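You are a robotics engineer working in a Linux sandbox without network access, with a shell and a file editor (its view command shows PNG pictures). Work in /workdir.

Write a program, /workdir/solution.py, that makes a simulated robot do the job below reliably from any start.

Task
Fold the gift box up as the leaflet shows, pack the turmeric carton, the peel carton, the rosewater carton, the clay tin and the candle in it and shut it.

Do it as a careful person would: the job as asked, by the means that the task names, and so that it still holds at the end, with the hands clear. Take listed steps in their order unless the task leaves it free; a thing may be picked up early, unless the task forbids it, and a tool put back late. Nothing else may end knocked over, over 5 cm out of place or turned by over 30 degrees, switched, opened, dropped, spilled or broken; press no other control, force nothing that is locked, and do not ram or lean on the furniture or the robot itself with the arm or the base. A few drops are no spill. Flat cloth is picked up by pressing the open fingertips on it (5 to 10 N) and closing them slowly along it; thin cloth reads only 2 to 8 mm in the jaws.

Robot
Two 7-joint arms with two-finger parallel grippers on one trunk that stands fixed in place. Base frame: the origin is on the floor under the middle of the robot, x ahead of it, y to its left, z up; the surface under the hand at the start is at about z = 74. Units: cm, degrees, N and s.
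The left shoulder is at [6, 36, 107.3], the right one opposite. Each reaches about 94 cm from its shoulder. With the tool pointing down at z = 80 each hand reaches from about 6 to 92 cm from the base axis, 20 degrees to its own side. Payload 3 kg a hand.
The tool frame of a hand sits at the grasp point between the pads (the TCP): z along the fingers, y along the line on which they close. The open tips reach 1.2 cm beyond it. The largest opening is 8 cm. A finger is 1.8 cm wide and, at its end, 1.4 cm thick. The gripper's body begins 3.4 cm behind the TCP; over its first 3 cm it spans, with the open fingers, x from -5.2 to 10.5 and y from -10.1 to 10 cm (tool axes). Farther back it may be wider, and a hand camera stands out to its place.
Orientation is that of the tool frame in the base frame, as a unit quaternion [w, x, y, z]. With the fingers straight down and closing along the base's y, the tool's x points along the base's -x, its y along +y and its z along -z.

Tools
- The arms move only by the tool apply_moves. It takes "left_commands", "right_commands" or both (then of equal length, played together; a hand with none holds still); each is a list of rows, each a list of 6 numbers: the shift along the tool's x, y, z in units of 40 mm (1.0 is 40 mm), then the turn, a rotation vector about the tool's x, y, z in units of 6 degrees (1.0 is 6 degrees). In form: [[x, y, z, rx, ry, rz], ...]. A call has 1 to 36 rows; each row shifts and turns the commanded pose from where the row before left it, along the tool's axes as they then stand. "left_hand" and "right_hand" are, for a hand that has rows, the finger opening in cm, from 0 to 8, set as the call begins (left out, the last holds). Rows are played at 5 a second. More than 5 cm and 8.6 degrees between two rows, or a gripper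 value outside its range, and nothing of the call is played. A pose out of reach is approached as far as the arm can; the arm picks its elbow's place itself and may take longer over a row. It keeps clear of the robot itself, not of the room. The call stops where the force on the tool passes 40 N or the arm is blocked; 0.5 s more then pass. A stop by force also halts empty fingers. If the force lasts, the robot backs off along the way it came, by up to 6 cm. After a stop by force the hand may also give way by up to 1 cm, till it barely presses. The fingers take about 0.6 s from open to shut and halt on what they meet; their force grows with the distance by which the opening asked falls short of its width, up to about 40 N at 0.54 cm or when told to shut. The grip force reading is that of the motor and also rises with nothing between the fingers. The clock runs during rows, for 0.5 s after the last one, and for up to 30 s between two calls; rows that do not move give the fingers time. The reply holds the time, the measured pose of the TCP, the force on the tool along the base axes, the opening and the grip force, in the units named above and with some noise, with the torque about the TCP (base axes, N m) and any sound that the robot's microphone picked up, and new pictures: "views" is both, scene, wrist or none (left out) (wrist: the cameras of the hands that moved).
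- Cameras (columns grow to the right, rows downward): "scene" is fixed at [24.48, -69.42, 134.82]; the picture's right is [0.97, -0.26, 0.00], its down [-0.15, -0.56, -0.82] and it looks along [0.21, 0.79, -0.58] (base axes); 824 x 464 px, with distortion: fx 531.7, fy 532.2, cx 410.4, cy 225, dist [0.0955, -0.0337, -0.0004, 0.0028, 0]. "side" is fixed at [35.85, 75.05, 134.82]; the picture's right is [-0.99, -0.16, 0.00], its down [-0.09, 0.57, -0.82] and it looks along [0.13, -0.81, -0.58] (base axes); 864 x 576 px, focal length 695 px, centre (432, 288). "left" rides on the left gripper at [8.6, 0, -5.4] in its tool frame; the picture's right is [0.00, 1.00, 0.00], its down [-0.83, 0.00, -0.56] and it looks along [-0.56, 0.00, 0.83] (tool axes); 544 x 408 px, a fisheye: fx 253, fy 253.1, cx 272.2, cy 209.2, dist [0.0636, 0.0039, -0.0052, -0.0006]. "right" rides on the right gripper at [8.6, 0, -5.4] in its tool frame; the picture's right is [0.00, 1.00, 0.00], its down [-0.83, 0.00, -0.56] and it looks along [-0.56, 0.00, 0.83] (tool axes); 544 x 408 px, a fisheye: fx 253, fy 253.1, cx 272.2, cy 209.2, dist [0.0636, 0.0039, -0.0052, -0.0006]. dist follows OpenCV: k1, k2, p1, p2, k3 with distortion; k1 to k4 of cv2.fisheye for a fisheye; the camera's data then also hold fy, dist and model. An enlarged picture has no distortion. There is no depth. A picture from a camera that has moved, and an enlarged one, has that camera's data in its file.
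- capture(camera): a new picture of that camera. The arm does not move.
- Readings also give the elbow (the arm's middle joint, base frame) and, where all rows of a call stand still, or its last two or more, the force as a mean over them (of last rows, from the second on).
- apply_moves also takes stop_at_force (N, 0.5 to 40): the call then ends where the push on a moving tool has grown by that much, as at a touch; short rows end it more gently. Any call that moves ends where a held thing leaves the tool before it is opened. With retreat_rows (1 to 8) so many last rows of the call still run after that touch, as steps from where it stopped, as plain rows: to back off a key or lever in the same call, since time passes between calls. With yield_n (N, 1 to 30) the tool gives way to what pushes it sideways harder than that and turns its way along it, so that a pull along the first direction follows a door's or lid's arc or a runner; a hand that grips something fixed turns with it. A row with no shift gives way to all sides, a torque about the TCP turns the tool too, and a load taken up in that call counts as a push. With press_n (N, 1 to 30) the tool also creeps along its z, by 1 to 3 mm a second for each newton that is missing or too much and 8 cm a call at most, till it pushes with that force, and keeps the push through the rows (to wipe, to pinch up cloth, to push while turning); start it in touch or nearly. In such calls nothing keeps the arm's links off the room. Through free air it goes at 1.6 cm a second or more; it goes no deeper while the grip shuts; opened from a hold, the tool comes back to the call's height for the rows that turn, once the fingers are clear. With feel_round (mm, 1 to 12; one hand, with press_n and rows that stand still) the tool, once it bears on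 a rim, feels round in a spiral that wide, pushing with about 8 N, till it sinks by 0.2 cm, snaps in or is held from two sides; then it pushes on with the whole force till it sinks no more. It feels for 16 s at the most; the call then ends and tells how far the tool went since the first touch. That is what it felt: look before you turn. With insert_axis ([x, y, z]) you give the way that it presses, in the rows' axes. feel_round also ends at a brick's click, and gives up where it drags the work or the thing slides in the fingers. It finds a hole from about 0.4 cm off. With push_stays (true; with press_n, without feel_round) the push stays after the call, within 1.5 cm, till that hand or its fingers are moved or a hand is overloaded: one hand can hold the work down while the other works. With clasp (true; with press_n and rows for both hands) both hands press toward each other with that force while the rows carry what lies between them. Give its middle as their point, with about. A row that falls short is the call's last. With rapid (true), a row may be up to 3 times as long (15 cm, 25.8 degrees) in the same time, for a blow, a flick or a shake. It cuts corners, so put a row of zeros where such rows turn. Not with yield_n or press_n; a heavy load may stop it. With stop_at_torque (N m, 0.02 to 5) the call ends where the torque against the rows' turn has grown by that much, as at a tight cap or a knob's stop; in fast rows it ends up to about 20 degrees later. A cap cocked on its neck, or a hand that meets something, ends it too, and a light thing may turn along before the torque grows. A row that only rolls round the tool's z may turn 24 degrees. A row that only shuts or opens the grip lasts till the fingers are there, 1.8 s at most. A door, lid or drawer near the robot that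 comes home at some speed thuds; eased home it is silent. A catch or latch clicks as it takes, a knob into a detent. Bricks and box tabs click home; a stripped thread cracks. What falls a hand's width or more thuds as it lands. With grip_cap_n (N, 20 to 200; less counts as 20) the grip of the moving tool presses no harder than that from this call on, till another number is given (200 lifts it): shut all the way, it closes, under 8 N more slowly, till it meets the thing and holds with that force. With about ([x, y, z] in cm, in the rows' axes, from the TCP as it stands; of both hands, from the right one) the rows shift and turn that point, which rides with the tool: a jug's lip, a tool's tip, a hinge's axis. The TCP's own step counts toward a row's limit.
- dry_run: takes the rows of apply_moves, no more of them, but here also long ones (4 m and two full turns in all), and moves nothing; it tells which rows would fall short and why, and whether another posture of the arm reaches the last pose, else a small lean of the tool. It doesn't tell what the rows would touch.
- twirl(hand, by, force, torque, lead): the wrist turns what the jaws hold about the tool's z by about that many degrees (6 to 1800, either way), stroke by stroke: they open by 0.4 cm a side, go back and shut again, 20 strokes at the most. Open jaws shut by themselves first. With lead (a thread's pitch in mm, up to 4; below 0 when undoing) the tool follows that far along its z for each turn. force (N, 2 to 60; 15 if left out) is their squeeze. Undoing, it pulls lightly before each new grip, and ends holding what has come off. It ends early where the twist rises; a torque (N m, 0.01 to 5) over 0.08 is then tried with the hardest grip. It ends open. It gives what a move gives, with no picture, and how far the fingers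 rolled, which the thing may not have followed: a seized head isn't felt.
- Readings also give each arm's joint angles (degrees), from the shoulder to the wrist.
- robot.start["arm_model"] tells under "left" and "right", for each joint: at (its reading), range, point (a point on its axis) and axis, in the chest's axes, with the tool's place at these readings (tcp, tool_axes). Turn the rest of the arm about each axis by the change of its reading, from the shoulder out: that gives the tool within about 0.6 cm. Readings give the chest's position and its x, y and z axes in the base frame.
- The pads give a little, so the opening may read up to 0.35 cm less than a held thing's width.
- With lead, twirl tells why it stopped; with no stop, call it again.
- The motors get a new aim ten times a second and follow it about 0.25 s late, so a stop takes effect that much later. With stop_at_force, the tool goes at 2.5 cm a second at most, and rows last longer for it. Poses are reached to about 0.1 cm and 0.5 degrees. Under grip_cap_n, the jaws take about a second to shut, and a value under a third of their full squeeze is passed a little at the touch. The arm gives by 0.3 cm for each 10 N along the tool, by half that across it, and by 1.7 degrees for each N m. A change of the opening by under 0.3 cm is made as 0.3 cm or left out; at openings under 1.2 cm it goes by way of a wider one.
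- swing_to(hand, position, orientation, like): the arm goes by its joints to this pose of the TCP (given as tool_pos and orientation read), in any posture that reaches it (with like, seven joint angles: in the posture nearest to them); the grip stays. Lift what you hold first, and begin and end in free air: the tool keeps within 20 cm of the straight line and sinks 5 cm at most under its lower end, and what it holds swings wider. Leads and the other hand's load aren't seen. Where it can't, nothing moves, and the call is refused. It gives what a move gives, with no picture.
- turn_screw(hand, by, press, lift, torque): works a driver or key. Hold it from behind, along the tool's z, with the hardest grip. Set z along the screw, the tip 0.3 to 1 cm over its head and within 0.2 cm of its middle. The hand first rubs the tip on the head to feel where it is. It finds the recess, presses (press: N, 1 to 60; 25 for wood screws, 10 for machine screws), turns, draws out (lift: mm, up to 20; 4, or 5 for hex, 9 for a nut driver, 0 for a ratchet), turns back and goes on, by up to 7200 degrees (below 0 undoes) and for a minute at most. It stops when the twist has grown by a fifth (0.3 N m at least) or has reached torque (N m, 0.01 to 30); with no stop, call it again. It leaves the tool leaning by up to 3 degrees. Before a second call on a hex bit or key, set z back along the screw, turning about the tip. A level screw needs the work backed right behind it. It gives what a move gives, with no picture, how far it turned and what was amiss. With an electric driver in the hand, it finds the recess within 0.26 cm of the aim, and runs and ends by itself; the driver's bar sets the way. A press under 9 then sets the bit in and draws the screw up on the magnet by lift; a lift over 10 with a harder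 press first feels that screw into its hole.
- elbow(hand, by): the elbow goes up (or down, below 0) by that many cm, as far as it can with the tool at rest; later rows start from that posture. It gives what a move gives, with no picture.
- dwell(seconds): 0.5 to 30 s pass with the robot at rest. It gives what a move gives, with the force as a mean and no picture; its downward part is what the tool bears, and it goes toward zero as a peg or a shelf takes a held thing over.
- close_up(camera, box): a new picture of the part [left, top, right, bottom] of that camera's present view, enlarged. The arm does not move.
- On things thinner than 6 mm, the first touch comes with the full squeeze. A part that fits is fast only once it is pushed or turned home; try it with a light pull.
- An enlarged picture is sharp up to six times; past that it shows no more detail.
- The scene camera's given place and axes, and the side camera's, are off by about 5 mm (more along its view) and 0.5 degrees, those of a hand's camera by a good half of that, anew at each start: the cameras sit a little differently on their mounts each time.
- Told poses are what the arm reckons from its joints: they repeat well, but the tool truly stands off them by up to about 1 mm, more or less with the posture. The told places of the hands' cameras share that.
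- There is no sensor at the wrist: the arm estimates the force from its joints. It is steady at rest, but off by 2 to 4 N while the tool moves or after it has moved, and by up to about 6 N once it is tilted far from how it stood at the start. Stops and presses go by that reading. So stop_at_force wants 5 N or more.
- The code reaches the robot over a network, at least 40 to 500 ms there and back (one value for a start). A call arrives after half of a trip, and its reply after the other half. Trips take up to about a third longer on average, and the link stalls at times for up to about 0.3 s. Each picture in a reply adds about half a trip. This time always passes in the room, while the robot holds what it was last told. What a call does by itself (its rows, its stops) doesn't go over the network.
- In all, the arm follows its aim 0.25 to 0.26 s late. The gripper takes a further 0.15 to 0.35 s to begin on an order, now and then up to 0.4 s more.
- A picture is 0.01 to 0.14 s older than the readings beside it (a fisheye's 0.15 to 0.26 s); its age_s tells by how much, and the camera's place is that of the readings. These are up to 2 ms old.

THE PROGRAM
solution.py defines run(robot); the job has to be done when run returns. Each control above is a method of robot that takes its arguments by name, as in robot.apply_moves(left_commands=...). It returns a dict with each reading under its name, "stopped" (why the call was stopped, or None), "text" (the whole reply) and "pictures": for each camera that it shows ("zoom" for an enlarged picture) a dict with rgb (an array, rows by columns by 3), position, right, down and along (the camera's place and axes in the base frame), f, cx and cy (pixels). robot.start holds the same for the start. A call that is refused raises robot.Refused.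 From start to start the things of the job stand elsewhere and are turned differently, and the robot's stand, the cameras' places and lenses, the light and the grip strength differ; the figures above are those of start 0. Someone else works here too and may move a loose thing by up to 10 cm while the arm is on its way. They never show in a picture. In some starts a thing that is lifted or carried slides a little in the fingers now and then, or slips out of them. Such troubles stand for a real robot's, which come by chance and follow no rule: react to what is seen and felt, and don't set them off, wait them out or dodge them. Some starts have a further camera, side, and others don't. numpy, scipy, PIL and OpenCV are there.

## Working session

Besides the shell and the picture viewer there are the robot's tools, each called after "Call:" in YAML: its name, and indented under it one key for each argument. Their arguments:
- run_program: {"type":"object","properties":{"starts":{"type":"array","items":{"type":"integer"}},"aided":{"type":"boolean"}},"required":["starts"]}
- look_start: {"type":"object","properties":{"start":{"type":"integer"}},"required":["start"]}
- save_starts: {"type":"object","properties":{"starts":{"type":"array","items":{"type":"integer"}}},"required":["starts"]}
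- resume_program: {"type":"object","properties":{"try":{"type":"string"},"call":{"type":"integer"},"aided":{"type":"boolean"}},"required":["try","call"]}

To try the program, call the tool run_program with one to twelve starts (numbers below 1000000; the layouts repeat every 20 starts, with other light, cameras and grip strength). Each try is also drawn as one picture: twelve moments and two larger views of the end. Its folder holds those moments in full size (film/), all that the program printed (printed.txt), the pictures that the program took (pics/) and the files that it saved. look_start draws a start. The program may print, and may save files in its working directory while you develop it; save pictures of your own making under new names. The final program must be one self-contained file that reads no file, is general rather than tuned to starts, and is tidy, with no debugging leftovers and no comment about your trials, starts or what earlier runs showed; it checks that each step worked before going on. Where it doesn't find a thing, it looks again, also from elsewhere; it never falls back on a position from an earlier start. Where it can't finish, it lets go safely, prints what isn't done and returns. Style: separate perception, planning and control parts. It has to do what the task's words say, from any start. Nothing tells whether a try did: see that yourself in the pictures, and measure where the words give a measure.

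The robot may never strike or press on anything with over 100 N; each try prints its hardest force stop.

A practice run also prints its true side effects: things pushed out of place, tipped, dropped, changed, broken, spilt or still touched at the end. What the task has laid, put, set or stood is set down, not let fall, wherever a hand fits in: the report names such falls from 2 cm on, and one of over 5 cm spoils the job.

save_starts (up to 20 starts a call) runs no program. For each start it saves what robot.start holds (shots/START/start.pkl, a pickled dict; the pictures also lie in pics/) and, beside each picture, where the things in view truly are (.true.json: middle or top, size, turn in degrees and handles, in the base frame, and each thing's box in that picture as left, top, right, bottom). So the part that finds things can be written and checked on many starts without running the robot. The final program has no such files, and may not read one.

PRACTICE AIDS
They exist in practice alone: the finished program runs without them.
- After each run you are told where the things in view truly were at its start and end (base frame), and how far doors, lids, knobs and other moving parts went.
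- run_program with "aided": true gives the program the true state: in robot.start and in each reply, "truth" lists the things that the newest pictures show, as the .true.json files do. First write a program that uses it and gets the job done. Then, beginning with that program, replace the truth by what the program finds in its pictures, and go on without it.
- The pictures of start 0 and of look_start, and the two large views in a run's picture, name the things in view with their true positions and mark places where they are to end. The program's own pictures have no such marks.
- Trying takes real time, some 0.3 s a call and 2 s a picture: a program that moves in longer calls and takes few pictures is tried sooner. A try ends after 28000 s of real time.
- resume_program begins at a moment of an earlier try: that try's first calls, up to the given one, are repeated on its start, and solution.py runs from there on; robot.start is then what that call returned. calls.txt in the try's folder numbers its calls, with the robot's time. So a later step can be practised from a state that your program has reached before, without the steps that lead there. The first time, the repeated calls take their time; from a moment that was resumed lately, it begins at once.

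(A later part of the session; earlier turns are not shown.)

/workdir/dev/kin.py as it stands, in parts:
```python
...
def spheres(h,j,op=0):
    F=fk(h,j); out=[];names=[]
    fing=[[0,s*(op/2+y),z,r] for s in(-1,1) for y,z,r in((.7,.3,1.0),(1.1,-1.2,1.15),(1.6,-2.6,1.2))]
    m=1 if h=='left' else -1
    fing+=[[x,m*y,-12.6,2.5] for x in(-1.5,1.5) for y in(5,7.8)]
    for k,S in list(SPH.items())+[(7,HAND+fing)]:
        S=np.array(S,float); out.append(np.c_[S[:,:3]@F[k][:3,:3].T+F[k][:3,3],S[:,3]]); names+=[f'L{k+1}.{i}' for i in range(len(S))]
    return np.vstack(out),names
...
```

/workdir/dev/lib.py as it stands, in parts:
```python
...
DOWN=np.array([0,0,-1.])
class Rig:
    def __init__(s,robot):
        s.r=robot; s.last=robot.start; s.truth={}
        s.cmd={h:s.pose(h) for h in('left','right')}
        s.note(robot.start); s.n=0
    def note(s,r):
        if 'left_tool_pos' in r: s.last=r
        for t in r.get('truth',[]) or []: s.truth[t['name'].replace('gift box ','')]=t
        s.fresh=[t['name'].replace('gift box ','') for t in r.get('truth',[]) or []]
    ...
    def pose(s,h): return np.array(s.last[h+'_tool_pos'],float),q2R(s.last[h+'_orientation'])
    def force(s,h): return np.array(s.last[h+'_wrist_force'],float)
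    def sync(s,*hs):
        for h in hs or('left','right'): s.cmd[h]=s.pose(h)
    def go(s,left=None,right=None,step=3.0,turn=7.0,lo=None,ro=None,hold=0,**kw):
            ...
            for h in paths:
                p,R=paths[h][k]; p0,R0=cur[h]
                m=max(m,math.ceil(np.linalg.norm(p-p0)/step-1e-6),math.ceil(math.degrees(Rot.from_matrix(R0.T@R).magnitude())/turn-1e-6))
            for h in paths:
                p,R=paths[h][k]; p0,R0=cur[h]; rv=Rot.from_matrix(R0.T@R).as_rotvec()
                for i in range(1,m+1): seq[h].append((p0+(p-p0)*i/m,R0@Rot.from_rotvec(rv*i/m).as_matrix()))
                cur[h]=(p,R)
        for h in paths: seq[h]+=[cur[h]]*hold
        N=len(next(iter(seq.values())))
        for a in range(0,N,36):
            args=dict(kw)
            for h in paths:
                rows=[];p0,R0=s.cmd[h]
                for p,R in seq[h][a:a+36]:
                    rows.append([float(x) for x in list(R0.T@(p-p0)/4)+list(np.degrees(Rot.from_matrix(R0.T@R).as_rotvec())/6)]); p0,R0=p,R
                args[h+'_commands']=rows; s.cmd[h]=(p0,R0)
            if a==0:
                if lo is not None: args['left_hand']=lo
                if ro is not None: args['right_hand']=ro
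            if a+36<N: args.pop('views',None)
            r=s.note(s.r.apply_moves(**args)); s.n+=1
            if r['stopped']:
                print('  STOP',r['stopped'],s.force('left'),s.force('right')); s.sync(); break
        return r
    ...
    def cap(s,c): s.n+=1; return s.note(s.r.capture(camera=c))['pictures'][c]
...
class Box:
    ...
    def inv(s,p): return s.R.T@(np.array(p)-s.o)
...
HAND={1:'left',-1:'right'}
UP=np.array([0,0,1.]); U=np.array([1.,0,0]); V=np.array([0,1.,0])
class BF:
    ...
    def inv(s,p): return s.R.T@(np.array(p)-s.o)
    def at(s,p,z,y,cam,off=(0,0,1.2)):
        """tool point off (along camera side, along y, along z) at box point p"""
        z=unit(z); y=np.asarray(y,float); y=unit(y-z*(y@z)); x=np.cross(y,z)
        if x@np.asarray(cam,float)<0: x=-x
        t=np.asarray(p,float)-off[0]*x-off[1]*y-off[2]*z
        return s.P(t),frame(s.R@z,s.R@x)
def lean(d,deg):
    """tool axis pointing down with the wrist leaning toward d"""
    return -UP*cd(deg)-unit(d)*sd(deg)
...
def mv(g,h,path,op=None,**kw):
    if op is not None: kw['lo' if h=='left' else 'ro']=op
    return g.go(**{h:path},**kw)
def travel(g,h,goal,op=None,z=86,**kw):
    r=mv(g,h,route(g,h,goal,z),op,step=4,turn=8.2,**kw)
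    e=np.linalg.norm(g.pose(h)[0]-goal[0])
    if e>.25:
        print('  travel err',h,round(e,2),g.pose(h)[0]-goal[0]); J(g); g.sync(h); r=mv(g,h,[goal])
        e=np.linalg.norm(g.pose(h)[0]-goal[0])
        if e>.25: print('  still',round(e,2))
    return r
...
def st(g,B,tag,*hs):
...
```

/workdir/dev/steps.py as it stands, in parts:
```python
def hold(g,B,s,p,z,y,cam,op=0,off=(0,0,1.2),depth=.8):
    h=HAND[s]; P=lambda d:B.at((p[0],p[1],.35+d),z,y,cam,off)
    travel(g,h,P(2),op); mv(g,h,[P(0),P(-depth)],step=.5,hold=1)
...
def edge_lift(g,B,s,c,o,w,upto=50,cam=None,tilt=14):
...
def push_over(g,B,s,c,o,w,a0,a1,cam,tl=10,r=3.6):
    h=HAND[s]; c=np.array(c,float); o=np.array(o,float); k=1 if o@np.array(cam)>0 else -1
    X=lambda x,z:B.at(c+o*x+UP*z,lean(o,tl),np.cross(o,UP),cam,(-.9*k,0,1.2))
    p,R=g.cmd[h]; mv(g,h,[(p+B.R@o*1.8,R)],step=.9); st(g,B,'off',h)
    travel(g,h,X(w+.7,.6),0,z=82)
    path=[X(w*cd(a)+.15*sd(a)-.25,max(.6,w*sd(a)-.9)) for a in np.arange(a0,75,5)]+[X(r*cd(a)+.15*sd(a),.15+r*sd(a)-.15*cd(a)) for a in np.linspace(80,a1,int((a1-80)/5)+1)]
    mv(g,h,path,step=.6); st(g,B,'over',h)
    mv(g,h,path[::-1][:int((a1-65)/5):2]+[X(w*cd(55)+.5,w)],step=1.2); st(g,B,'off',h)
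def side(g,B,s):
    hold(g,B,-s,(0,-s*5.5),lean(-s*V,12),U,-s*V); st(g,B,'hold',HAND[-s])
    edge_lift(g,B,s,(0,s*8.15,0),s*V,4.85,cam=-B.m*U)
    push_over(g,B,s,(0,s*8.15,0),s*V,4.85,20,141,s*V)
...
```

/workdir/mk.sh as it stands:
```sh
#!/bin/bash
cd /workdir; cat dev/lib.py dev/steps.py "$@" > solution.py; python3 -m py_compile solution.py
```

Call:
run_program:
  starts: [3]
  aided: true

```text
start 3: the program ran to its end; ended at 102 s after 31 calls; force stops 3, the hardest at 260 N; side effects: none; picture: runs/018_start3/film.png
truly, at the start (base frame, cm): gift box middle [45.1, -0.8, 74.1], turned -96.0 degrees; turmeric carton middle [51.7, 15.2, 74.9], turned -16.0 degrees; gift box inside top [45.3, -0.8, 74.3], turned -96.0 degrees; peel carton middle [40.9, 24.1, 74.9], turned 159.0 degrees; rosewater carton middle [50.3, 22.2, 74.9], turned 11.0 degrees; clay tin middle [43.6, -24.2, 74.8], turned 99.0 degrees; candle middle [56.2, -21.9, 74.8], turned -135.0 degrees; gift box left side middle [46.2, 9.8, 74.1], turned to -0.0 degrees (shut 90.0, open 0.0); gift box left front ear middle [36.3, 10.7, 74.1], turned to -0.0 degrees (shut 90.0, open 0.0); gift box left back ear middle [55.9, 8.8, 74.1], turned to 0.0 degrees (shut 90.0, open 0.0); gift box right back ear middle [53.8, -12.2, 74.1], turned to 0.0 degrees (shut 90.0, open 0.0); gift box right side middle [44.1, -11.3, 74.1], turned to -0.0 degrees (shut 90.0, open 0.0); gift box right lid wing middle [63.5, -12.2, 74.1], turned to 0.0 degrees (shut 90.0, open 0.0); gift box right front ear middle [34.2, -10.3, 74.1], turned to -0.0 degrees (shut 90.0, open 0.0); gift box left lid wing middle [65.4, 6.8, 74.1], turned to 0.0 degrees (shut 90.0, open 0.0); gift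 box front wall middle [35.4, 0.2, 74.1], turned to -0.0 degrees (shut 90.0, open 0.0)
truly, at the end (base frame, cm): gift box middle [47.8, -6.3, 74.2], turned -89.0 degrees; turmeric carton middle [51.7, 15.2, 74.9], turned -16.0 degrees; gift box inside top [47.9, -6.3, 74.3], turned -89.0 degrees; peel carton middle [40.9, 24.1, 74.9], turned 159.0 degrees; rosewater carton middle [50.3, 22.2, 74.9], turned 11.0 degrees; clay tin middle [43.6, -24.2, 74.8], turned 99.0 degrees; candle middle [56.2, -21.9, 74.8], turned -135.0 degrees; gift box front wall middle [37.9, -6.5, 74.2], turned to 0.0 degrees (shut 90.0, open 0.0); gift box left side middle [47.6, 2.6, 76.4], turned to 70.2 degrees (shut 90.0, open 0.0); gift box wall top middle [35.2, -6.5, 74.2], turned to 0.0 degrees (shut 90.0, open 0.0); gift box left front ear middle [37.7, 2.4, 76.4], turned to 1.4 degrees (shut 90.0, open 0.0); gift box right side middle [47.9, -16.9, 74.2], turned to 1.1 degrees (shut 90.0, open 0.0); gift box inner wall middle [32.5, -6.5, 74.2], turned to 0.0 degrees (shut 90.0, open 0.0); gift box right front ear middle [37.9, -17.0, 74.2], turned to 0.1 degrees (shut 90.0, open 0.0); gift box back wall middle [57.6, -6.2, 74.1], turned to -0.0 degrees (shut 90.0, open 0.0); gift box left back ear middle [57.4, 2.8, 76.4], turned to -0.9 degrees (shut 90.0, open 0.0)
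truly, parts that move: gift box left side turns from 90 (shut) to 0 (open) degrees: -0 at the start, -0 to 136.9 on the way, 70.2 at the end; gift box left front ear turns from 90 (shut) to 0 (open) degrees: -0 at the start, -3.9 to 1.5 on the way, 1.4 at the end; gift box left back ear turns from 90 (shut) to 0 (open) degrees: 0 at the start, -3.9 to 0 on the way, -0.9 at the end; gift box right back ear turns from 90 (shut) to 0 (open) degrees: 0 at the start, 0 to 0 on the way, 0 at the end; gift box right side turns from 90 (shut) to 0 (open) degrees: -0 at the start, -0 to 15.3 on the way, 1.1 at the end; gift box right lid wing turns from 90 (shut) to 0 (open) degrees: 0 at the start, 0 to 0 on the way, 0 at the end; gift box right front ear turns from 90 (shut) to 0 (open) degrees: -0 at the start, -0 to 0.1 on the way, 0.1 at the end; gift box left lid wing turns from 90 (shut) to 0 (open) degrees: 0 at the start, 0 to 0 on the way, 0 at the end
59s] lift: L t(-0.09 8.59 2.06) e(-0.08 0.32 -0.11)0 F(1.0 8.7 -1.7) o7.99 | ls=24 rs=1 | box(0.0 0.1 0.1) y0 t0 
[18 66s] lifted: L t(0.00 7.53 4.20) e(0.00 0.27 0.07)0 F(-0.5 7.1 0.1) o7.99 | ls=48 rs=1 | box(0.0 0.1 0.1) y0 t0 
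[19 67s] off: L t(-0.08 8.96 4.20) e(-0.08 -0.09 0.06)0 F(-0.3 -0.1 0.0) o7.95 | ls=20 rs=1 | box(0.0 0.1 0.1) y0 t0 
[21 76s] over: L t(-0.03 6.49 2.64) e(-0.03 0.15 0.26)0 F(-3.2 6.4 5.4) o0.0 | lbe=-4 lfe=-4 ls=137 rs=1 | box(0.0 0.1 0.1) y0 t0 
[22 79s] off: L t(-0.09 12.30 4.76) e(-0.09 -0.02 0.06)0 F(-0.1 0.6 -0.7) o0.0 | lbe=-1 lfe=-1 ls=70 rs=1 | box(0.0 0.1 0.1) y0 t0 
  STOP stopped in row 17 (left hand): the force on the tool passed its limit at 260 N (the readings are from after the stop); the commanded pose is now the measured one [ 1.4  1.  -0.8] [-3.7 -7.7 28.4]
  travel err left 1.56 [-0.24  0.27  1.51]
    J [-8.6, 23.0, 44.9, 157.8, 62.0, -2.6, -34.5] [-1.0, 34.0, 27.3, 138.6, -42.2, 6.5, -20.7]
  STOP stopped in row 1 (left hand): the force on the tool passed its limit at 54 N (the readings are from after the stop); the commanded pose is now the measured one [0.  1.  0.7] [ 2.4  0.8 -0.8]
  still 1.53
  STOP stopped in row 6 (left hand): the force on the tool passed its limit at 86 N (the readings are from after the stop); the commanded pose is now the measured one [0.2 0.7 0.6] [1.7 0.1 1.4]
[25 86s] ear0: L t(-11.44 14.78 1.21) e(0.00 0.00 0.00)0 F(0.1 0.7 0.6) o7.98 | lfe=1 ls=70 rs=1 | box(0.3 0.1 0.2) y2 t0 ['stops so far: 3, the hardest at 260 N']
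[26 90s] ear3: L t(-8.09 9.33 1.71) e(-0.03 -0.02 -0.08)0 F(-2.8 0.9 1.2) o7.99 | lfe=2 ls=72 rs=1 | box(1.6 -3.8 0.1) y11 t0 ['stops so far: 3, the hardest at 260 N']
[27 92s] ear6: L t(-4.45 8.69 1.92) e(0.00 0.02 -0.06)0 F(0.1 0.9 -0.6) o7.99 | lbe=-1 lfe=1 ls=73 rs=1 | box(3.2 -5.1 0.2) y6 t0 ['stops so far: 3, the hardest at 260 N']
[28 98s] pinch: L t(-4.47 8.70 1.91) e(-0.01 0.03 -0.07)0 F(0.1 0.9 -0.6) o0.77 | lbe=-1 lfe=1 ls=70 rs=1 | box(3.2 -5.1 0.2) y6 t0 ['stops so far: 3, the hardest at 260 N']
[29 100s] open: L t(-4.47 8.70 1.91) e(-0.01 0.03 -0.07)0 F(-0.0 1.0 -0.6) o7.97 | lbe=-1 lfe=1 ls=72 rs=1 | box(3.2 -5.2 0.2) y7 t0 ['stops so far: 3, the hardest at 260 N']
[30 101s] up: L t(-4.49 10.05 6.69) e(-0.03 -0.01 -0.10)0 F(-0.0 -0.8 -0.6) o7.97 | lbe=-1 lfe=1 ls=70 rs=1 | box(3.2 -5.2 0.2) y7 t0 ['stops so far: 3, the hardest at 260 N']
[31 101s] sides: | lbe=-1 lfe=1 ls=70 rs=1 | box(3.2 -5.2 0.2) y7 t0 ['stops so far: 3, the hardest at 260 N']
```

```bash
cd /workdir && head -12 runs/018_start3/printed.txt | cut -c1-200
```

```text
[3 9s] hold: L t(0.03 5.53 0.47) e(0.03 0.02 0.92)0 F(-4.6 0.6 22.9) o0.0 |  | box(0.1 -0.0 0.1) y0 t0 
[5 15s] edge: R t(-0.04 -8.97 0.21) e(-0.04 -0.11 0.04)0 F(1.8 -5.0 4.8) o7.99 |  | box(0.1 -0.0 0.1) y0 t0 
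[6 19s] lift: R t(-0.03 -8.67 2.06) e(-0.03 -0.39 -0.11)0 F(0.7 -9.7 -1.6) o7.99 | ls=2 rs=15 | box(0.0 0.1 0.4) y0 t2 
[7 26s] lifted: R t(0.01 -7.24 4.22) e(0.01 0.01 0.09)0 F(1.6 0.6 0.8) o7.99 | ls=1 | box(0.0 0.1 0.1) y0 t0 
[8 27s] off: R t(-0.01 -9.04 4.25) e(-0.01 0.01 0.11)0 F(0.0 0.8 1.1) o7.99 | ls=1 | box(0.0 0.1 0.1) y0 t0 
[10 37s] over: R t(-0.00 -6.30 2.41) e(0.00 0.04 0.03)0 F(2.3 -0.1 2.2) o0.0 | ls=1 | box(0.0 0.1 0.1) y0 t0 
[11 40s] off: R t(-0.04 -12.27 4.74) e(-0.05 0.04 0.04)0 F(2.2 0.6 1.1) o0.0 | ls=1 | box(0.1 -0.0 0.1) y0 t0 
[14 48s] hold: R t(0.06 -5.49 0.48) e(0.05 0.01 0.93)0 F(-3.5 -3.4 25.1) o0.0 | ls=1 | box(0.0 0.1 0.1) y0 t0 
[16 54s] edge: L t(-0.04 8.99 0.20) e(-0.03 0.13 0.03)0 F(-1.9 5.1 3.9) o7.99 | ls=1 | box(0.0 0.1 0.1) y0 t0 
[17 59s] lift: L t(-0.09 8.59 2.06) e(-0.08 0.32 -0.11)0 F(1.0 8.7 -1.7) o7.99 | ls=24 rs=1 | box(0.0 0.1 0.1) y0 t0 
[18 66s] lifted: L t(0.00 7.53 4.20) e(0.00 0.27 0.07)0 F(-0.5 7.1 0.1) o7.99 | ls=48 rs=1 | box(0.0 0.1 0.1) y0 t0 
[19 67s] off: L t(-0.08 8.96 4.20) e(-0.08 -0.09 0.06)0 F(-0.3 -0.1 0.0) o7.95 | ls=20 rs=1 | box(0.0 0.1 0.1) y0 t0 
```

```bash
cd /workdir && python3 - <<'EOF'
s=open('dev/lib.py').read()
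s=s.replace("        N=len(next(iter(seq.values())))\n","""        N=len(next(iter(seq.values())))
        for h in paths:
            op={'left':lo,'right':ro}[h]; op=s.last[h+'_opening'] if op is None else op
            prev=s.cmd[h]
            for p,R in seq[h]:
                z=lowest(p,R,op)-74
                assert z>-1.1,('through table',h,z)
                assert z>1 or lowest(*prev,op)-74-z<.85,('fast near table',h,z)
                prev=(p,R)
""")
s=s.replace("class Rig:","""def lowest(p,R,op):
    pts=[[x,k*(op/2+y),1.2] for x in(-.9,.9) for k in(-1,1) for y in(0,1.35)]+[[x,y,z] for x in(-1.85,1.85) for y,z in((-9,-3.4),(9,-3.4),(-10.1,-4.5),(10.1,-4.5),(-10.1,-11),(10.1,-11))]+[[x,y,z] for y in(-1.6,1.6) for x,z in((-5.2,-4.6),(-5.2,-8.2),(9.7,-5),(11,-7))]
    return (p+np.array(pts)@R.T)[:,2].min()
class Rig:""")
s+='''
def dry(g,h,path):
    rows=[];p0,R0=g.cmd[h]
    for p,R in path:
        rows.append([float(x) for x in list(R0.T@(p-p0)/4)+list(np.degrees(Rot.from_matrix(R0.T@R).as_rotvec())/6)]); p0,R0=p,R
    return g.r.dry_run(**{h+'_commands':rows})
'''
open('dev/lib.py','w').write(s)
EOF
cat > dev/e15.py <<'EOF'
import re
def run(robot):
    g=Rig(robot); B=BF((45.15,-0.75),-6)
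    travel(g,'right',B.at((0,-20,12),-UP,V,-U))
    first=True
    for name,L,Rr in (('Lu12 Rpad',(lean(V,12),U,V),(lean(-V,2),V,-U)),('Lu12 Rx10',(lean(V,12),U,V),(lean(-V,10),U,-V)),('Lv0 Rv0',(-UP,V,U),(-UP,V,-U)),('Lv30 Ru',(lean(U,30),V,U),(-UP,U,-V))):
        travel(g,'right',B.at((0,-20,10),*Rr),8,z=84)
        travel(g,'left',B.at((0,5.5,10),*L),0,z=84)
        for du in(0,-4,-7,-10,-13):
            vs=np.arange(-18,9,.8)
            r=dry(g,'right',[B.at((du,v,10),*Rr) for v in vs])
            if first: print({k:v for k,v in r.items()}); first=False
            m=re.search(r'rows? (\d+)',r['text'])
            print(name,du,m and round(vs[int(m.group(1))-1],1),r['text'][:110].replace('\n',' '))
EOF
./mk.sh dev/e15.py
```

```text
(no output)
```

Call:
run_program:
  starts: [3]
  aided: true

```text
start 3: the program ran to its end; ended at 28 s after 29 calls; force stops 0; side effects: none; picture: runs/019_start3/film.png
truly, at the start (base frame, cm): gift box middle [45.1, -0.8, 74.1], turned -96.0 degrees; turmeric carton middle [51.7, 15.2, 74.9], turned -16.0 degrees; gift box inside top [45.3, -0.8, 74.3], turned -96.0 degrees; peel carton middle [40.9, 24.1, 74.9], turned 159.0 degrees; rosewater carton middle [50.3, 22.2, 74.9], turned 11.0 degrees; clay tin middle [43.6, -24.2, 74.8], turned 99.0 degrees; candle middle [56.2, -21.9, 74.8], turned -135.0 degrees; gift box left side middle [46.2, 9.8, 74.1], turned to -0.0 degrees (shut 90.0, open 0.0); gift box left front ear middle [36.3, 10.7, 74.1], turned to -0.0 degrees (shut 90.0, open 0.0); gift box left back ear middle [55.9, 8.8, 74.1], turned to 0.0 degrees (shut 90.0, open 0.0); gift box right back ear middle [53.8, -12.2, 74.1], turned to 0.0 degrees (shut 90.0, open 0.0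); gift box right side middle [44.1, -11.3, 74.1], turned to -0.0 degrees (shut 90.0, open 0.0); gift box right lid wing middle [63.5, -12.2, 74.1], turned to 0.0 degrees (shut 90.0, open 0.0); gift box right front ear middle [34.2, -10.3, 74.1], turned to -0.0 degrees (shut 90.0, open 0.0); gift box left lid wing middle [65.4, 6.8, 74.1], turned to 0.0 degrees (shut 90.0, open 0.0); gift box front wall middle [35.4, 0.2, 74.1], turned to -0.0 degrees (shut 90.0, open 0.0)
truly, at the end (base frame, cm): gift box middle [45.1, -0.8, 74.1], turned -96.0 degrees; turmeric carton middle [51.7, 15.2, 74.9], turned -16.0 degrees; gift box inside top [45.3, -0.8, 74.3], turned -96.0 degrees; peel carton middle [40.9, 24.1, 74.9], turned 159.0 degrees; rosewater carton middle [50.3, 22.2, 74.9], turned 11.0 degrees; clay tin middle [43.6, -24.2, 74.8], turned 99.0 degrees; candle middle [56.2, -21.9, 74.8], turned -135.0 degrees; gift box left side middle [46.2, 9.8, 74.1], turned to -0.0 degrees (shut 90.0, open 0.0); gift box right side middle [44.1, -11.3, 74.1], turned to -0.0 degrees (shut 90.0, open 0.0); gift box left back ear middle [55.9, 8.8, 74.1], turned to 0.0 degrees (shut 90.0, open 0.0); gift box back wall middle [54.9, -1.7, 74.1], turned to -0.0 degrees (shut 90.0, open 0.0); gift box left front ear middle [36.3, 10.7, 74.1], turned to -0.0 degrees (shut 90.0, open 0.0); gift box front wall middle [35.4, 0.2, 74.1], turned to -0.0 degrees (shut 90.0, open 0.0); gift box right back ear middle [53.8, -12.2, 74.1], turned to 0.0 degrees (shut 90.0, open 0.0); gift box right front ear middle [34.2, -10.3, 74.1], turned to -0.0 degrees (shut 90.0, open 0.0); gift box wall top middle [32.6, 0.5, 74.1], turned to -0.0 degrees (shut 90.0, open 0.0)
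truly, parts that move: gift box left side turns from 90 (shut) to 0 (open) degrees: -0 at the start, -0 to -0 on the way, -0 at the end; gift box left front ear turns from 90 (shut) to 0 (open) degrees: -0 at the start, -0 to -0 on the way, -0 at the end; gift box left back ear turns from 90 (shut) to 0 (open) degrees: 0 at the start, 0 to 0 on the way, 0 at the end; gift box right back ear turns from 90 (shut) to 0 (open) degrees: 0 at the start, 0 to 0 on the way, 0 at the end; gift box right side turns from 90 (shut) to 0 (open) degrees: -0 at the start, -0 to -0 on the way, -0 at the end; gift box right lid wing turns from 90 (shut) to 0 (open) degrees: 0 at the start, 0 to 0 on the way, 0 at the end; gift box right front ear turns from 90 (shut) to 0 (open) degrees: -0 at the start, -0 to -0 on the way, -0 at the end; gift box left lid wing turns from 90 (shut) to 0 (open) degrees: 0 at the start, 0 to 0 on the way, 0 at the end
urns', 'axis': [0.1, 1.0, 0.0], 'pivot': [33.0, 0.5, 74.1], 'now': -0.0, 'shut_open': [90.0, 0.0]}], 'pictures': {}}
Lu12 Rpad 0 1.2 right hand would fall short: row 25, 26, 27, 28, 29, 30, 31, 32, 33, 34 (row 25: the arm would meet the other 
Lu12 Rpad -4 -2.0 right hand would fall short: row 21, 22, 23, 24, 25, 26, 27, 28, 29, 30, 31, 32, 33, 34 (row 21: the arm would
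Lu12 Rpad -7 -3.6 right hand would fall short: row 19, 20, 21, 22, 23, 24, 25, 26, 27, 28, 29, 30, 31, 32, 33, 34 (row 19: the a
Lu12 Rpad -10 -3.6 right hand would fall short: row 19, 20, 21, 22, 23, 24, 25, 26, 27, 28, 29, 30, 31, 32, 33, 34 (row 19: the a
Lu12 Rpad -13 -3.6 right hand would fall short: row 19, 20, 21, 22, 23, 24, 25, 26, 27, 28, 29, 30, 31, 32, 33, 34 (row 19: the a
Lu12 Rx10 0 3.6 right hand would fall short: row 28, 29, 30, 31, 32, 33, 34 (row 28: the arm would meet the other arm; short b
Lu12 Rx10 -4 1.2 right hand would fall short: row 25, 26, 27, 28, 29, 30, 31, 32, 33, 34 (row 25: the arm would meet the other 
Lu12 Rx10 -7 -0.4 right hand would fall short: row 23, 24, 25, 26, 27, 28, 29, 30, 31, 32, 33, 34 (row 23: the arm would meet th
Lu12 Rx10 -10 -1.2 right hand would fall short: row 22, 23, 24, 25, 26, 27, 28, 29, 30, 31, 32, 33, 34 (row 22: the arm would mee
Lu12 Rx10 -13 -1.2 right hand would fall short: row 22, 23, 24, 25, 26, 27, 28, 29, 30, 31, 32, 33, 34 (row 22: the arm would mee
Lv0 Rv0 0 -3.6 right hand would fall short: row 19, 20, 21, 22, 23, 24, 25, 26, 27, 28, 29, 30, 31, 32, 33, 34 (row 19: the a
Lv0 Rv0 -4 -2.0 right hand would fall short: row 21, 22, 23, 24, 25, 26, 27, 28, 29, 30, 31, 32, 33, 34 (row 21: the arm would
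Lv0 Rv0 -7 -3.6 right hand would fall short: row 19, 20, 21, 22, 23, 24, 25, 26, 27, 28, 29, 30, 31, 32, 33, 34 (row 19: the a
Lv0 Rv0 -10 -4.4 right hand would fall short: row 18, 19, 20, 21, 22, 23, 24, 25, 26, 27, 28, 29, 30, 31, 32, 33, 34 (row 18: t
Lv0 Rv0 -13 -4.4 right hand would fall short: row 18, 19, 20, 21, 22, 23, 24, 25, 26, 27, 28, 29, 30, 31, 32, 33, 34 (row 18: t
Lv30 Ru 0 -6.8 right hand would fall short: row 15, 16, 17, 18, 19, 20, 21, 22, 23, 24, 25, 26, 27, 28, 29, 30, 31, 32, 33, 3
Lv30 Ru -4 -5.2 right hand would fall short: row 17, 18, 19, 20, 21, 22, 23, 24, 25, 26, 27, 28, 29, 30, 31, 32, 33, 34 (row 1
Lv30 Ru -7 -2.8 right hand would fall short: row 20, 21, 22, 23, 24, 25, 26, 27, 28, 29, 30, 31, 32, 33, 34 (row 20: the arm w
Lv30 Ru -10 None every row is in reach
Lv30 Ru -13 None every row is in reach
```

```bash
cd /workdir && cat > dev/e16.py <<'EOF'
import re,pickle
def run(robot):
    g=Rig(robot); B=BF((45.15,-0.75),-6); out=[]
    travel(g,'right',B.at((0,-20,12),-UP,V,-U))
    for name,L,Rr,op in (('Lu12 Rpad',(lean(V,12),U,V),(lean(-V,2),V,-U),8),('Lu12 Rx10',(lean(V,12),U,V),(lean(-V,10),U,-V),0),('Lv0 Rv0',(-UP,V,U),(-UP,V,-U),0),('Lv30 Ru',(lean(U,30),V,U),(-UP,U,-V),8)):
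        travel(g,'right',B.at((0,-20,10),*Rr),op,z=84)
        travel(g,'left',B.at((0,5.5,10),*L),0,z=84)
        for du in(0,-5,-10):
            travel(g,'right',B.at((du,-18,10),*Rr),z=80)
            r=mv(g,'right',[B.at((du,6,10),*Rr)],step=.7,stop_at_force=8)
            p,R=g.pose('right'); q=B.inv(p+R[:,2]*1.2)
            print(name,du,q,'stopped' if r['stopped'] else 'free',g.force('right'),g.force('left'))
            out.append((name,du,q,r['stopped'],g.last['left_joint angles'],g.last['right_joint angles'],op))
            g.sync('right'); mv(g,'right',[B.at((du,-18,10),*Rr)]); g.sync('right')
    pickle.dump(out,open('clear.pkl','wb'))
EOF
sed -i "s/print('  STOP',r\['stopped'\],/print('  STOP',r['stopped'][:80],/" dev/lib.py; ./mk.sh dev/e16.py
```

```text
(no output)
```

Call:
run_program:
  starts: [3]
  aided: true

```text
start 3: the program ran to its end; ended at 145 s after 45 calls; force stops 0; side effects: none; picture: runs/020_start3/film.png
truly, at the start (base frame, cm): gift box middle [45.1, -0.8, 74.1], turned -96.0 degrees; turmeric carton middle [51.7, 15.2, 74.9], turned -16.0 degrees; gift box inside top [45.3, -0.8, 74.3], turned -96.0 degrees; peel carton middle [40.9, 24.1, 74.9], turned 159.0 degrees; rosewater carton middle [50.3, 22.2, 74.9], turned 11.0 degrees; clay tin middle [43.6, -24.2, 74.8], turned 99.0 degrees; candle middle [56.2, -21.9, 74.8], turned -135.0 degrees; gift box left side middle [46.2, 9.8, 74.1], turned to -0.0 degrees (shut 90.0, open 0.0); gift box left front ear middle [36.3, 10.7, 74.1], turned to -0.0 degrees (shut 90.0, open 0.0); gift box left back ear middle [55.9, 8.8, 74.1], turned to 0.0 degrees (shut 90.0, open 0.0); gift box right back ear middle [53.8, -12.2, 74.1], turned to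 0.0 degrees (shut 90.0, open 0.0); gift box right side middle [44.1, -11.3, 74.1], turned to -0.0 degrees (shut 90.0, open 0.0); gift box right lid wing middle [63.5, -12.2, 74.1], turned to 0.0 degrees (shut 90.0, open 0.0); gift box right front ear middle [34.2, -10.3, 74.1], turned to -0.0 degrees (shut 90.0, open 0.0); gift box left lid wing middle [65.4, 6.8, 74.1], turned to 0.0 degrees (shut 90.0, open 0.0); gift box front wall middle [35.4, 0.2, 74.1], turned to -0.0 degrees (shut 90.0, open 0.0)
truly, at the end (base frame, cm): gift box middle [45.1, -0.8, 74.1], turned -96.0 degrees; turmeric carton middle [51.7, 15.2, 74.9], turned -16.0 degrees; gift box inside top [45.3, -0.8, 74.3], turned -96.0 degrees; peel carton middle [40.9, 24.1, 74.9], turned 159.0 degrees; rosewater carton middle [50.3, 22.2, 74.9], turned 11.0 degrees; clay tin middle [43.6, -24.2, 74.8], turned 99.0 degrees; candle middle [56.2, -21.9, 74.8], turned -135.0 degrees; gift box left side middle [46.2, 9.8, 74.1], turned to -0.0 degrees (shut 90.0, open 0.0); gift box right front ear middle [34.2, -10.3, 74.1], turned to -0.0 degrees (shut 90.0, open 0.0); gift box left back ear middle [55.9, 8.8, 74.1], turned to 0.0 degrees (shut 90.0, open 0.0); gift box back wall middle [54.9, -1.7, 74.1], turned to -0.0 degrees (shut 90.0, open 0.0); gift box left front ear middle [36.3, 10.7, 74.1], turned to -0.0 degrees (shut 90.0, open 0.0); gift box front wall middle [35.4, 0.2, 74.1], turned to -0.0 degrees (shut 90.0, open 0.0); gift box right side middle [44.1, -11.3, 74.1], turned to -0.0 degrees (shut 90.0, open 0.0); gift box wall top middle [32.6, 0.5, 74.1], turned to -0.0 degrees (shut 90.0, open 0.0); gift box inner wall middle [30.0, 0.8, 74.1], turned to 0.0 degrees (shut 90.0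, open 0.0)
truly, parts that move: gift box left side turns from 90 (shut) to 0 (open) degrees: -0 at the start, -0 to -0 on the way, -0 at the end; gift box left front ear turns from 90 (shut) to 0 (open) degrees: -0 at the start, -0 to -0 on the way, -0 at the end; gift box left back ear turns from 90 (shut) to 0 (open) degrees: 0 at the start, 0 to 0 on the way, 0 at the end; gift box right back ear turns from 90 (shut) to 0 (open) degrees: 0 at the start, 0 to 0 on the way, 0 at the end; gift box right side turns from 90 (shut) to 0 (open) degrees: -0 at the start, -0 to -0 on the way, -0 at the end; gift box right lid wing turns from 90 (shut) to 0 (open) degrees: 0 at the start, 0 to 0 on the way, 0 at the end; gift box right front ear turns from 90 (shut) to 0 (open) degrees: -0 at the start, -0 to -0 on the way, -0 at the end; gift box left lid wing turns from 90 (shut) to 0 (open) degrees: 0 at the start, 0 to 0 on the way, 0 at the end
  STOP stopped in row 16 (right hand): the force on the tool changed by as much as was  [-1.1  1.1 -0.9] [-0.7 -1.1  1. ]
Lu12 Rpad 0 [ 0.04 -8.03 10.02] stopped [-0.7 -1.1  1. ] [-1.1  1.1 -0.9]
  STOP stopped in row 21 (right hand): the force on the tool changed by as much as was  [ 0.2  2.  -1.2] [-0.7 -1.6  0.3]
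Lu12 Rpad -5 [-4.94 -4.57 10.07] stopped [-0.7 -1.6  0.3] [ 0.2  2.  -1.2]
Lu12 Rpad -10 [-9.98 -4.39 10.03] free [ 0.2 -3.6  1. ] [-2.   3.7 -0.4]
  STOP stopped in row 24 (right hand): the force on the tool changed by as much as was  [-0.5  0.8  0.1] [ 0.6 -1.1  2.2]
Lu12 Rx10 0 [ 0.1  -2.38  9.93] stopped [ 0.6 -1.1  2.2] [-0.5  0.8  0.1]
Lu12 Rx10 -5 [-4.96  0.06 10.01] free [ 1.4 -1.1  1.7] [-0.3 -0.3 -0.3]
Lu12 Rx10 -10 [-9.99 -1.63  9.96] free [ 1.7 -0.2  1.3] [ 0.3  0.4 -0.6]
  STOP stopped in row 7 (right hand): the force on the tool changed by as much as was a [ 0.8  0.4 -0.3] [ 0.3 -1.8  1.3]
Lv0 Rv0 0 [  0.04 -14.23   9.96] stopped [ 0.3 -1.8  1.3] [ 0.8  0.4 -0.3]
  STOP stopped in row 19 (right hand): the force on the tool changed by as much as was  [-1.7  0.1 -0.7] [ 1.3  0.1 -0.5]
Lv0 Rv0 -5 [-5.03 -6.1   9.92] stopped [ 1.3  0.1 -0.5] [-1.7  0.1 -0.7]
Lv0 Rv0 -10 [-10.01  -4.26  10.01] free [1.9 0.1 1.2] [-0.7  0.2 -1.6]
  STOP stopped in row 14 (right hand): the force on the tool changed by as much as was  [-1.6 -0.9 -0.7] [ 3.  -1.5  1. ]
Lv30 Ru 0 [ 0.05 -9.47  9.91] stopped [ 3.  -1.5  1. ] [-1.6 -0.9 -0.7]
  STOP stopped in row 20 (right hand): the force on the tool changed by as much as was  [-0.8  0.7  0.2] [-0.4 -1.8 -1. ]
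Lv30 Ru -5 [-4.91 -5.62  9.99] stopped [-0.4 -1.8 -1. ] [-0.8  0.7  0.2]
  STOP stopped in row 32 (right hand): the force on the tool changed by as much as was  [-2.  -0.3 -0.5] [0.  0.1 1.5]
Lv30 Ru -10 [-9.98  2.72  9.78] stopped [0.  0.1 1.5] [-2.  -0.3 -0.5]
```

```bash
cd /workdir && cat > dev/c1.py <<'EOF'
import pickle,sys,numpy as np
sys.path.insert(0,'dev'); import kin
for name,du,q,stp,jl,jr,op in pickle.load(open('runs/020_start3/clear.pkl','rb')):
    a,na=kin.spheres('left',jl); b,nb=kin.spheres('right',jr)
    ia=[i for i,n in enumerate(na) if not n.startswith('L8')]; ib=[i for i,n in enumerate(nb) if not n.startswith('L8')]
    d=np.linalg.norm(a[:,None,:3]-b[None,:,:3],axis=2)-a[:,3:]-b[:,3]
    dd=d[np.ix_(ia,ib)]; i,k=np.unravel_index(dd.argmin(),dd.shape)
    d2=d[np.ix_(ia,range(len(nb)))].min(); d3=d[np.ix_(range(len(na)),ib)].min()
    print(name,du,'contact' if stp else 'avoid',round(dd.min(),1),na[ia[i]],nb[ib[k]],round(d2,1),round(d3,1),jl,jr)
EOF
python3 dev/c1.py
```

```text
Lu12 Rpad 0 contact 8.5 L7.0 L7.0 2.2 8.5 [20.4, 14.7, 16.4, 140.1, 19.2, 21.0, -77.4] [-18.8, 17.3, 50.0, 143.2, -26.8, 26.7, 59.8]
Lu12 Rpad -5 contact 6.0 L7.0 L7.0 0.7 6.0 [20.2, 14.6, 16.4, 140.1, 19.2, 21.1, -77.6] [-15.4, 16.5, 53.6, 145.1, -27.5, 26.1, 68.1]
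Lu12 Rpad -10 avoid 7.3 L6.0 L6.2 4.8 6.4 [19.9, 14.6, 16.6, 140.1, 19.4, 21.1, -78.2] [-65.1, -13.2, 118.1, 150.7, 31.9, 24.3, 30.6]
Lu12 Rx10 0 contact 4.6 L7.0 L7.0 4.6 4.6 [20.7, 14.5, 16.2, 140.3, 18.5, 20.6, -76.7] [-14.7, 23.6, 48.9, 139.2, -28.0, 21.0, -27.5]
Lu12 Rx10 -5 avoid 3.4 L7.0 L7.0 2.7 3.0 [20.8, 14.5, 16.1, 140.3, 18.3, 20.6, -76.4] [-6.4, 19.6, 46.7, 143.0, -23.6, 17.4, -24.2]
Lu12 Rx10 -10 avoid 7.0 L6.0 L6.2 4.5 4.9 [20.8, 14.5, 16.1, 140.3, 18.3, 20.6, -76.4] [-5.4, 12.7, 49.9, 151.7, -14.6, 12.8, -26.9]
Lv0 Rv0 0 contact 11.2 L6.2 L6.2 5.7 5.6 [13.9, 16.2, 22.6, 136.7, -11.5, 28.5, -139.8] [-120.6, -7.1, 151.3, 150.2, 9.4, 24.0, 29.0]
Lv0 Rv0 -5 contact 4.6 L6.2 L6.2 0.3 -0.8 [12.8, 16.4, 23.3, 136.9, -9.8, 28.1, -141.5] [-23.7, 18.4, 60.3, 145.8, -34.9, 29.0, 72.5]
Lv0 Rv0 -10 avoid 5.7 L6.1 L6.2 3.7 2.4 [12.9, 16.3, 23.2, 136.8, -10.1, 28.2, -141.3] [-17.0, 13.4, 60.5, 149.6, -27.2, 26.2, 73.5]
Lv30 Ru 0 contact 8.2 L7.0 L7.0 7.0 2.5 [7.8, 29.7, 26.8, 114.5, 1.1, 65.2, -152.0] [-15.1, 14.8, 45.8, 144.0, -22.8, 27.7, -33.6]
Lv30 Ru -5 contact 8.2 L6.0 L6.3 4.7 4.7 [7.2, 29.6, 26.8, 114.8, 1.4, 64.9, -152.4] [-11.9, 14.1, 50.0, 146.0, -24.2, 26.5, -24.1]
Lv30 Ru -10 contact 6.0 L6.0 L6.3 2.6 6.0 [6.7, 29.5, 27.0, 115.1, 1.6, 64.6, -153.4] [-0.3, 21.9, 49.8, 137.9, -32.4, 32.0, -7.7]
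```

```bash
cd /workdir && python3 - <<'EOF'
s=open('dev/lib.py').read()
s=s.replace("class Rig:","""def hboxes(h,op):
    m=1 if h=='left' else -1
    return np.array([[-1.9,1.9,-10.1,10.1,-8,-3.4],[-2.6,2.6,-10.1,10.1,-11.5,-8],[-5.2,-1.9,-1.6,1.6,-8.2,-4.6],[7.6,11,-1.3,1.3,-8.4,-5],[2,8,-.5,.5,-9.8,-6.8],
      [-1,1,op/2,op/2+1.4,-.6,1.2],[-1,1,-op/2-1.4,-op/2,-.6,1.2],[-1.1,1.1,op/2,op/2+2.6,-3.4,-.6],[-1.1,1.1,-op/2-2.6,-op/2,-3.4,-.6],
      [-4.2,4.2,min(0,9.2*m),max(0,9.2*m),-15,-11],[-4,4,-4,4,-19,-10]])
_HP={}
def hpoints(h,op):
    k=(h,round(op))
    if k not in _HP:
        out=[]
        for b in hboxes(*k):
            ax=[np.linspace(b[2*i],b[2*i+1],max(2,int((b[2*i+1]-b[2*i])/1.2)+1)) for i in range(3)]
            G=np.stack(np.meshgrid(*ax),-1).reshape(-1,3); e=(np.isclose(G,b[::2])|np.isclose(G,b[1::2])).sum(1); out.append(G[e>=2])
        _HP[k]=np.vstack(out)
    return _HP[k]
def hgap(pl,ol,pr,orr):
    if np.linalg.norm(pl[0]-pr[0])>38: return 9
    best=9
    for (h,a,oa),(k,b,ob) in((('left',pl,ol),('right',pr,orr)),(('right',pr,orr),('left',pl,ol))):
        P=(a[0]+hpoints(h,oa)@a[1].T-b[0])@b[1]; Bx=hboxes(k,ob)
        d=np.maximum(np.maximum(Bx[None,:,::2]-P[:,None],P[:,None]-Bx[None,:,1::2]),0)
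        best=min(best,np.sqrt((d*d).sum(-1)).min())
    return best
class Rig:""")
s=s.replace("        for a in range(0,N,36):\n","""        ops={h:max(s.last[h+'_opening'],o or 0) for h,o in(('left',lo),('right',ro))}
        gp=min((hgap(seq['left'][i] if 'left' in seq else s.cmd['left'],ops['left'],seq['right'][i] if 'right' in seq else s.cmd['right'],ops['right']),i) for i in list(range(0,N,2))+[N-1])
        if gp[0]<1.5: print(f'  GAP {gp[0]:.1f} row {gp[1]}/{N} call {s.n+1}')
        assert gp[0]>.2
        for a in range(0,N,36):
""")
open('dev/lib.py','w').write(s)
s=open('dev/steps.py').read()
s=s[:s.index('def side(')]+'''def side(g,B,s,up=-5.3):
    up*=B.m
    hold(g,B,-s,(0,-s*4.6),lean(-s*V,15),U,-s*V,depth=.85); st(g,B,'hold',HAND[-s])
    edge_lift(g,B,s,(up,s*8.15,0),s*V,4.85,cam=-B.m*U)
    push_over(g,B,s,(up*.5,s*8.15,0),s*V,4.85,20,143,s*V)
def away(g,B,s,op=None,u=0):
    h=HAND[s]; p,R=g.cmd[h]; a=p.copy(); a[2]=max(a[2],86); b=B.P((u,s*19,12)); b[0]=max(b[0],42)
    mv(g,h,[(a,R),(b,R)],op,step=4)
def ear(g,B,s,e,shut=0.6,log=False):
    """e=-1 front, +1 back"""
    h=HAND[s]
    E=lambda x,v:B.at((e*(7.06+x),s*v,2.5),-UP,-s*V,-B.m*U,(0,3,1.2))
    travel(g,h,E(4.0,12.8),6)
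    path=[E(4.0,11),E(4.0,9.8),E(3.7,8.4),E(3.0,7.0),E(2.0,5.9),E(.8,5.4),E(-.5,5.2),E(-1.4,5.15),E(-2.3,5.15)]
    if log:
        for i in range(0,9,3): mv(g,h,path[i:i+3],step=.5); st(g,B,f'ear{i}',h)
    else: mv(g,h,path,step=.8); st(g,B,'ear',h)
    mv(g,h,[path[-1]],shut,hold=6,grip_cap_n=20); st(g,B,'pinch',h)
    p,R=path[-1]; mv(g,h,[(p,R)]*5+[(p+UP*5,R)],6,step=1.2); st(g,B,'up',h)
def ears(g,B,seq,log=False):
    for s,e in seq:
        hold(g,B,-s,(-e*11,-s*4),lean(-e*U,8),V,-B.m*U); st(g,B,'hold',HAND[-s])
        ear(g,B,s,e,log=log); away(g,B,s); away(g,B,-s)
'''
open('dev/steps.py','w').write(s)
EOF
cat > dev/e14.py <<'EOF'
def run(robot):
    g=Rig(robot); B=BF((45.15,-0.75),-6)
    away(g,B,-1)
    side(g,B,-1); away(g,B,1)
    side(g,B,1); away(g,B,1)
    g.cap('scene'); st(g,B,'sides')
    ears(g,B,[(1,-1)],log=True)
    g.cap('scene'); st(g,B,'ears')
EOF
./mk.sh dev/e14.py
```

```text
(no output)
```

Call:
run_program:
  starts: [3]
  aided: true

```text
start 3: the program crashed; ended at 28 s after 9 calls; force stops 0; side effects: kit box is still touched; picture: runs/021_start3/film.png
truly, at the start (base frame, cm): gift box middle [45.1, -0.8, 74.1], turned -96.0 degrees; turmeric carton middle [51.7, 15.2, 74.9], turned -16.0 degrees; gift box inside top [45.3, -0.8, 74.3], turned -96.0 degrees; peel carton middle [40.9, 24.1, 74.9], turned 159.0 degrees; rosewater carton middle [50.3, 22.2, 74.9], turned 11.0 degrees; clay tin middle [43.6, -24.2, 74.8], turned 99.0 degrees; candle middle [56.2, -21.9, 74.8], turned -135.0 degrees; gift box left side middle [46.2, 9.8, 74.1], turned to -0.0 degrees (shut 90.0, open 0.0); gift box left front ear middle [36.3, 10.7, 74.1], turned to -0.0 degrees (shut 90.0, open 0.0); gift box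 left back ear middle [55.9, 8.8, 74.1], turned to 0.0 degrees (shut 90.0, open 0.0); gift box right back ear middle [53.8, -12.2, 74.1], turned to 0.0 degrees (shut 90.0, open 0.0); gift box right side middle [44.1, -11.3, 74.1], turned to -0.0 degrees (shut 90.0, open 0.0); gift box right lid wing middle [63.5, -12.2, 74.1], turned to 0.0 degrees (shut 90.0, open 0.0); gift box right front ear middle [34.2, -10.3, 74.1], turned to -0.0 degrees (shut 90.0, open 0.0); gift box left lid wing middle [65.4, 6.8, 74.1], turned to 0.0 degrees (shut 90.0, open 0.0); gift box front wall middle [35.4, 0.2, 74.1], turned to -0.0 degrees (shut 90.0, open 0.0)
truly, at the end (base frame, cm): gift box middle [45.2, -0.8, 74.1], turned -96.0 degrees; turmeric carton middle [51.7, 15.2, 74.9], turned -16.0 degrees; gift box inside top [45.4, -0.8, 74.3], turned -96.0 degrees; peel carton middle [40.9, 24.1, 74.9], turned 159.0 degrees; rosewater carton middle [50.3, 22.2, 74.9], turned 11.0 degrees; clay tin middle [43.6, -24.2, 74.8], turned 99.0 degrees; candle middle [56.2, -21.9, 74.8], turned -135.0 degrees; gift box left side middle [46.3, 9.7, 74.1], turned to 0.0 degrees (shut 90.0, open 0.0); gift box back wall middle [55.0, -1.8, 74.1], turned to 0.0 degrees (shut 90.0, open 0.0); gift box front wall middle [35.5, 0.2, 74.2], turned to 0.0 degrees (shut 90.0, open 0.0); gift box left back ear middle [56.0, 8.7, 74.1], turned to 0.0 degrees (shut 90.0, open 0.0); gift box left front ear middle [36.4, 10.7, 74.2], turned to -0.0 degrees (shut 90.0, open 0.0); gift box right side middle [44.2, -11.3, 74.2], turned to 0.0 degrees (shut 90.0, open 0.0); gift box right front ear middle [34.2, -10.3, 74.2], turned to -0.0 degrees (shut 90.0, open 0.0); gift box wall top middle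 [32.7, 0.5, 74.2], turned to -0.0 degrees (shut 90.0, open 0.0); gift box inner wall middle [30.0, 0.7, 74.2], turned to -0.0 degrees (shut 90.0, open 0.0)
truly, parts that move: gift box left side turns from 90 (shut) to 0 (open) degrees: -0 at the start, -0 to -0 on the way, 0 at the end; gift box left front ear turns from 90 (shut) to 0 (open) degrees: -0 at the start, -0 to -0 on the way, -0 at the end; gift box left back ear turns from 90 (shut) to 0 (open) degrees: 0 at the start, 0 to 0 on the way, 0 at the end; gift box right back ear turns from 90 (shut) to 0 (open) degrees: 0 at the start, 0 to 0 on the way, 0 at the end; gift box right side turns from 90 (shut) to 0 (open) degrees: -0 at the start, -0 to -0 on the way, 0 at the end; gift box right lid wing turns from 90 (shut) to 0 (open) degrees: 0 at the start, 0 to 0 on the way, 0 at the end; gift box right front ear turns from 90 (shut) to 0 (open) degrees: -0 at the start, -0 to -0 on the way, -0 at the end; gift box left lid wing turns from 90 (shut) to 0 (open) degrees: 0 at the start, 0 to 0 on the way, 0 at the end
[3 9s] hold: L t(0.03 4.61 0.51) e(0.03 0.01 1.01)0 F(-8.6 2.3 25.9) o0.0 |  | box(0.1 -0.0 0.1) y0 t0 
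  travel err right 9.41 [ 0.85 -2.07  9.14]
    J [20.0, 31.3, 18.5, 135.8, 27.5, 7.5, -87.9] [16.7, 2.7, 18.7, 154.1, 0.9, 22.0, 39.5]
  still 8.7
[6 15s] edge: R t(-4.35 -10.74 8.66) e(0.95 -1.87 8.49)1 F(1.5 -2.2 2.7) o7.99 |  | box(0.1 -0.0 0.1) y0 t0 
[7 20s] lift: R t(-4.35 -10.74 8.66) e(0.95 -2.45 6.49)1 F(1.7 -2.2 2.8) o7.99 |  | box(0.1 -0.0 0.1) y0 t0 
[8 27s] lifted: R t(-4.40 -9.68 10.61) e(0.91 -2.42 6.48)1 F(0.5 -0.3 1.2) o7.99 |  | box(0.1 -0.0 0.1) y0 t0 
[9 28s] off: R t(-4.30 -11.52 10.64) e(1.00 -2.46 6.51)1 F(2.2 0.3 1.3) o7.99 |  | box(0.1 -0.0 0.1) y0 t0 
Traceback (most recent call last):
  File "solution.py", line 252, in run
    side(g,B,-1); away(g,B,1)
    ~~~~^^^^^^^^
  File "solution.py", line 230, in side
    push_over(g,B,s,(up*.5,s*8.15,0),s*V,4.85,20,143,s*V)
    ~~~~~~~~~^^^^^^^^^^^^^^^^^^^^^^^^^^^^^^^^^^^^^^^^^^^^
  File "solution.py", line 222, in push_over
    travel(g,h,X(w+.7,.6),0,z=82)
    ~~~~~~^^^^^^^^^^^^^^^^^^^^^^^
  File "solution.py", line 173, in travel
    r=mv(g,h,route(g,h,goal,z),op,step=4,turn=8.2,**kw)
  File "solution.py", line 171, in mv
    return g.go(**{h:path},**kw)
           ~~~~^^^^^^^^^^^^^^^^^
  File "solution.py", line 78, in go
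    assert z>1 or lowest(*prev,op)-74-z<.85,('fast near table',h,z)
           ^^^^^^^^^^^^^^^^^^^^^^^^^^^^^^^^
AssertionError: ('fast near table', 'right', np.float64(0.2874332801995223))
```

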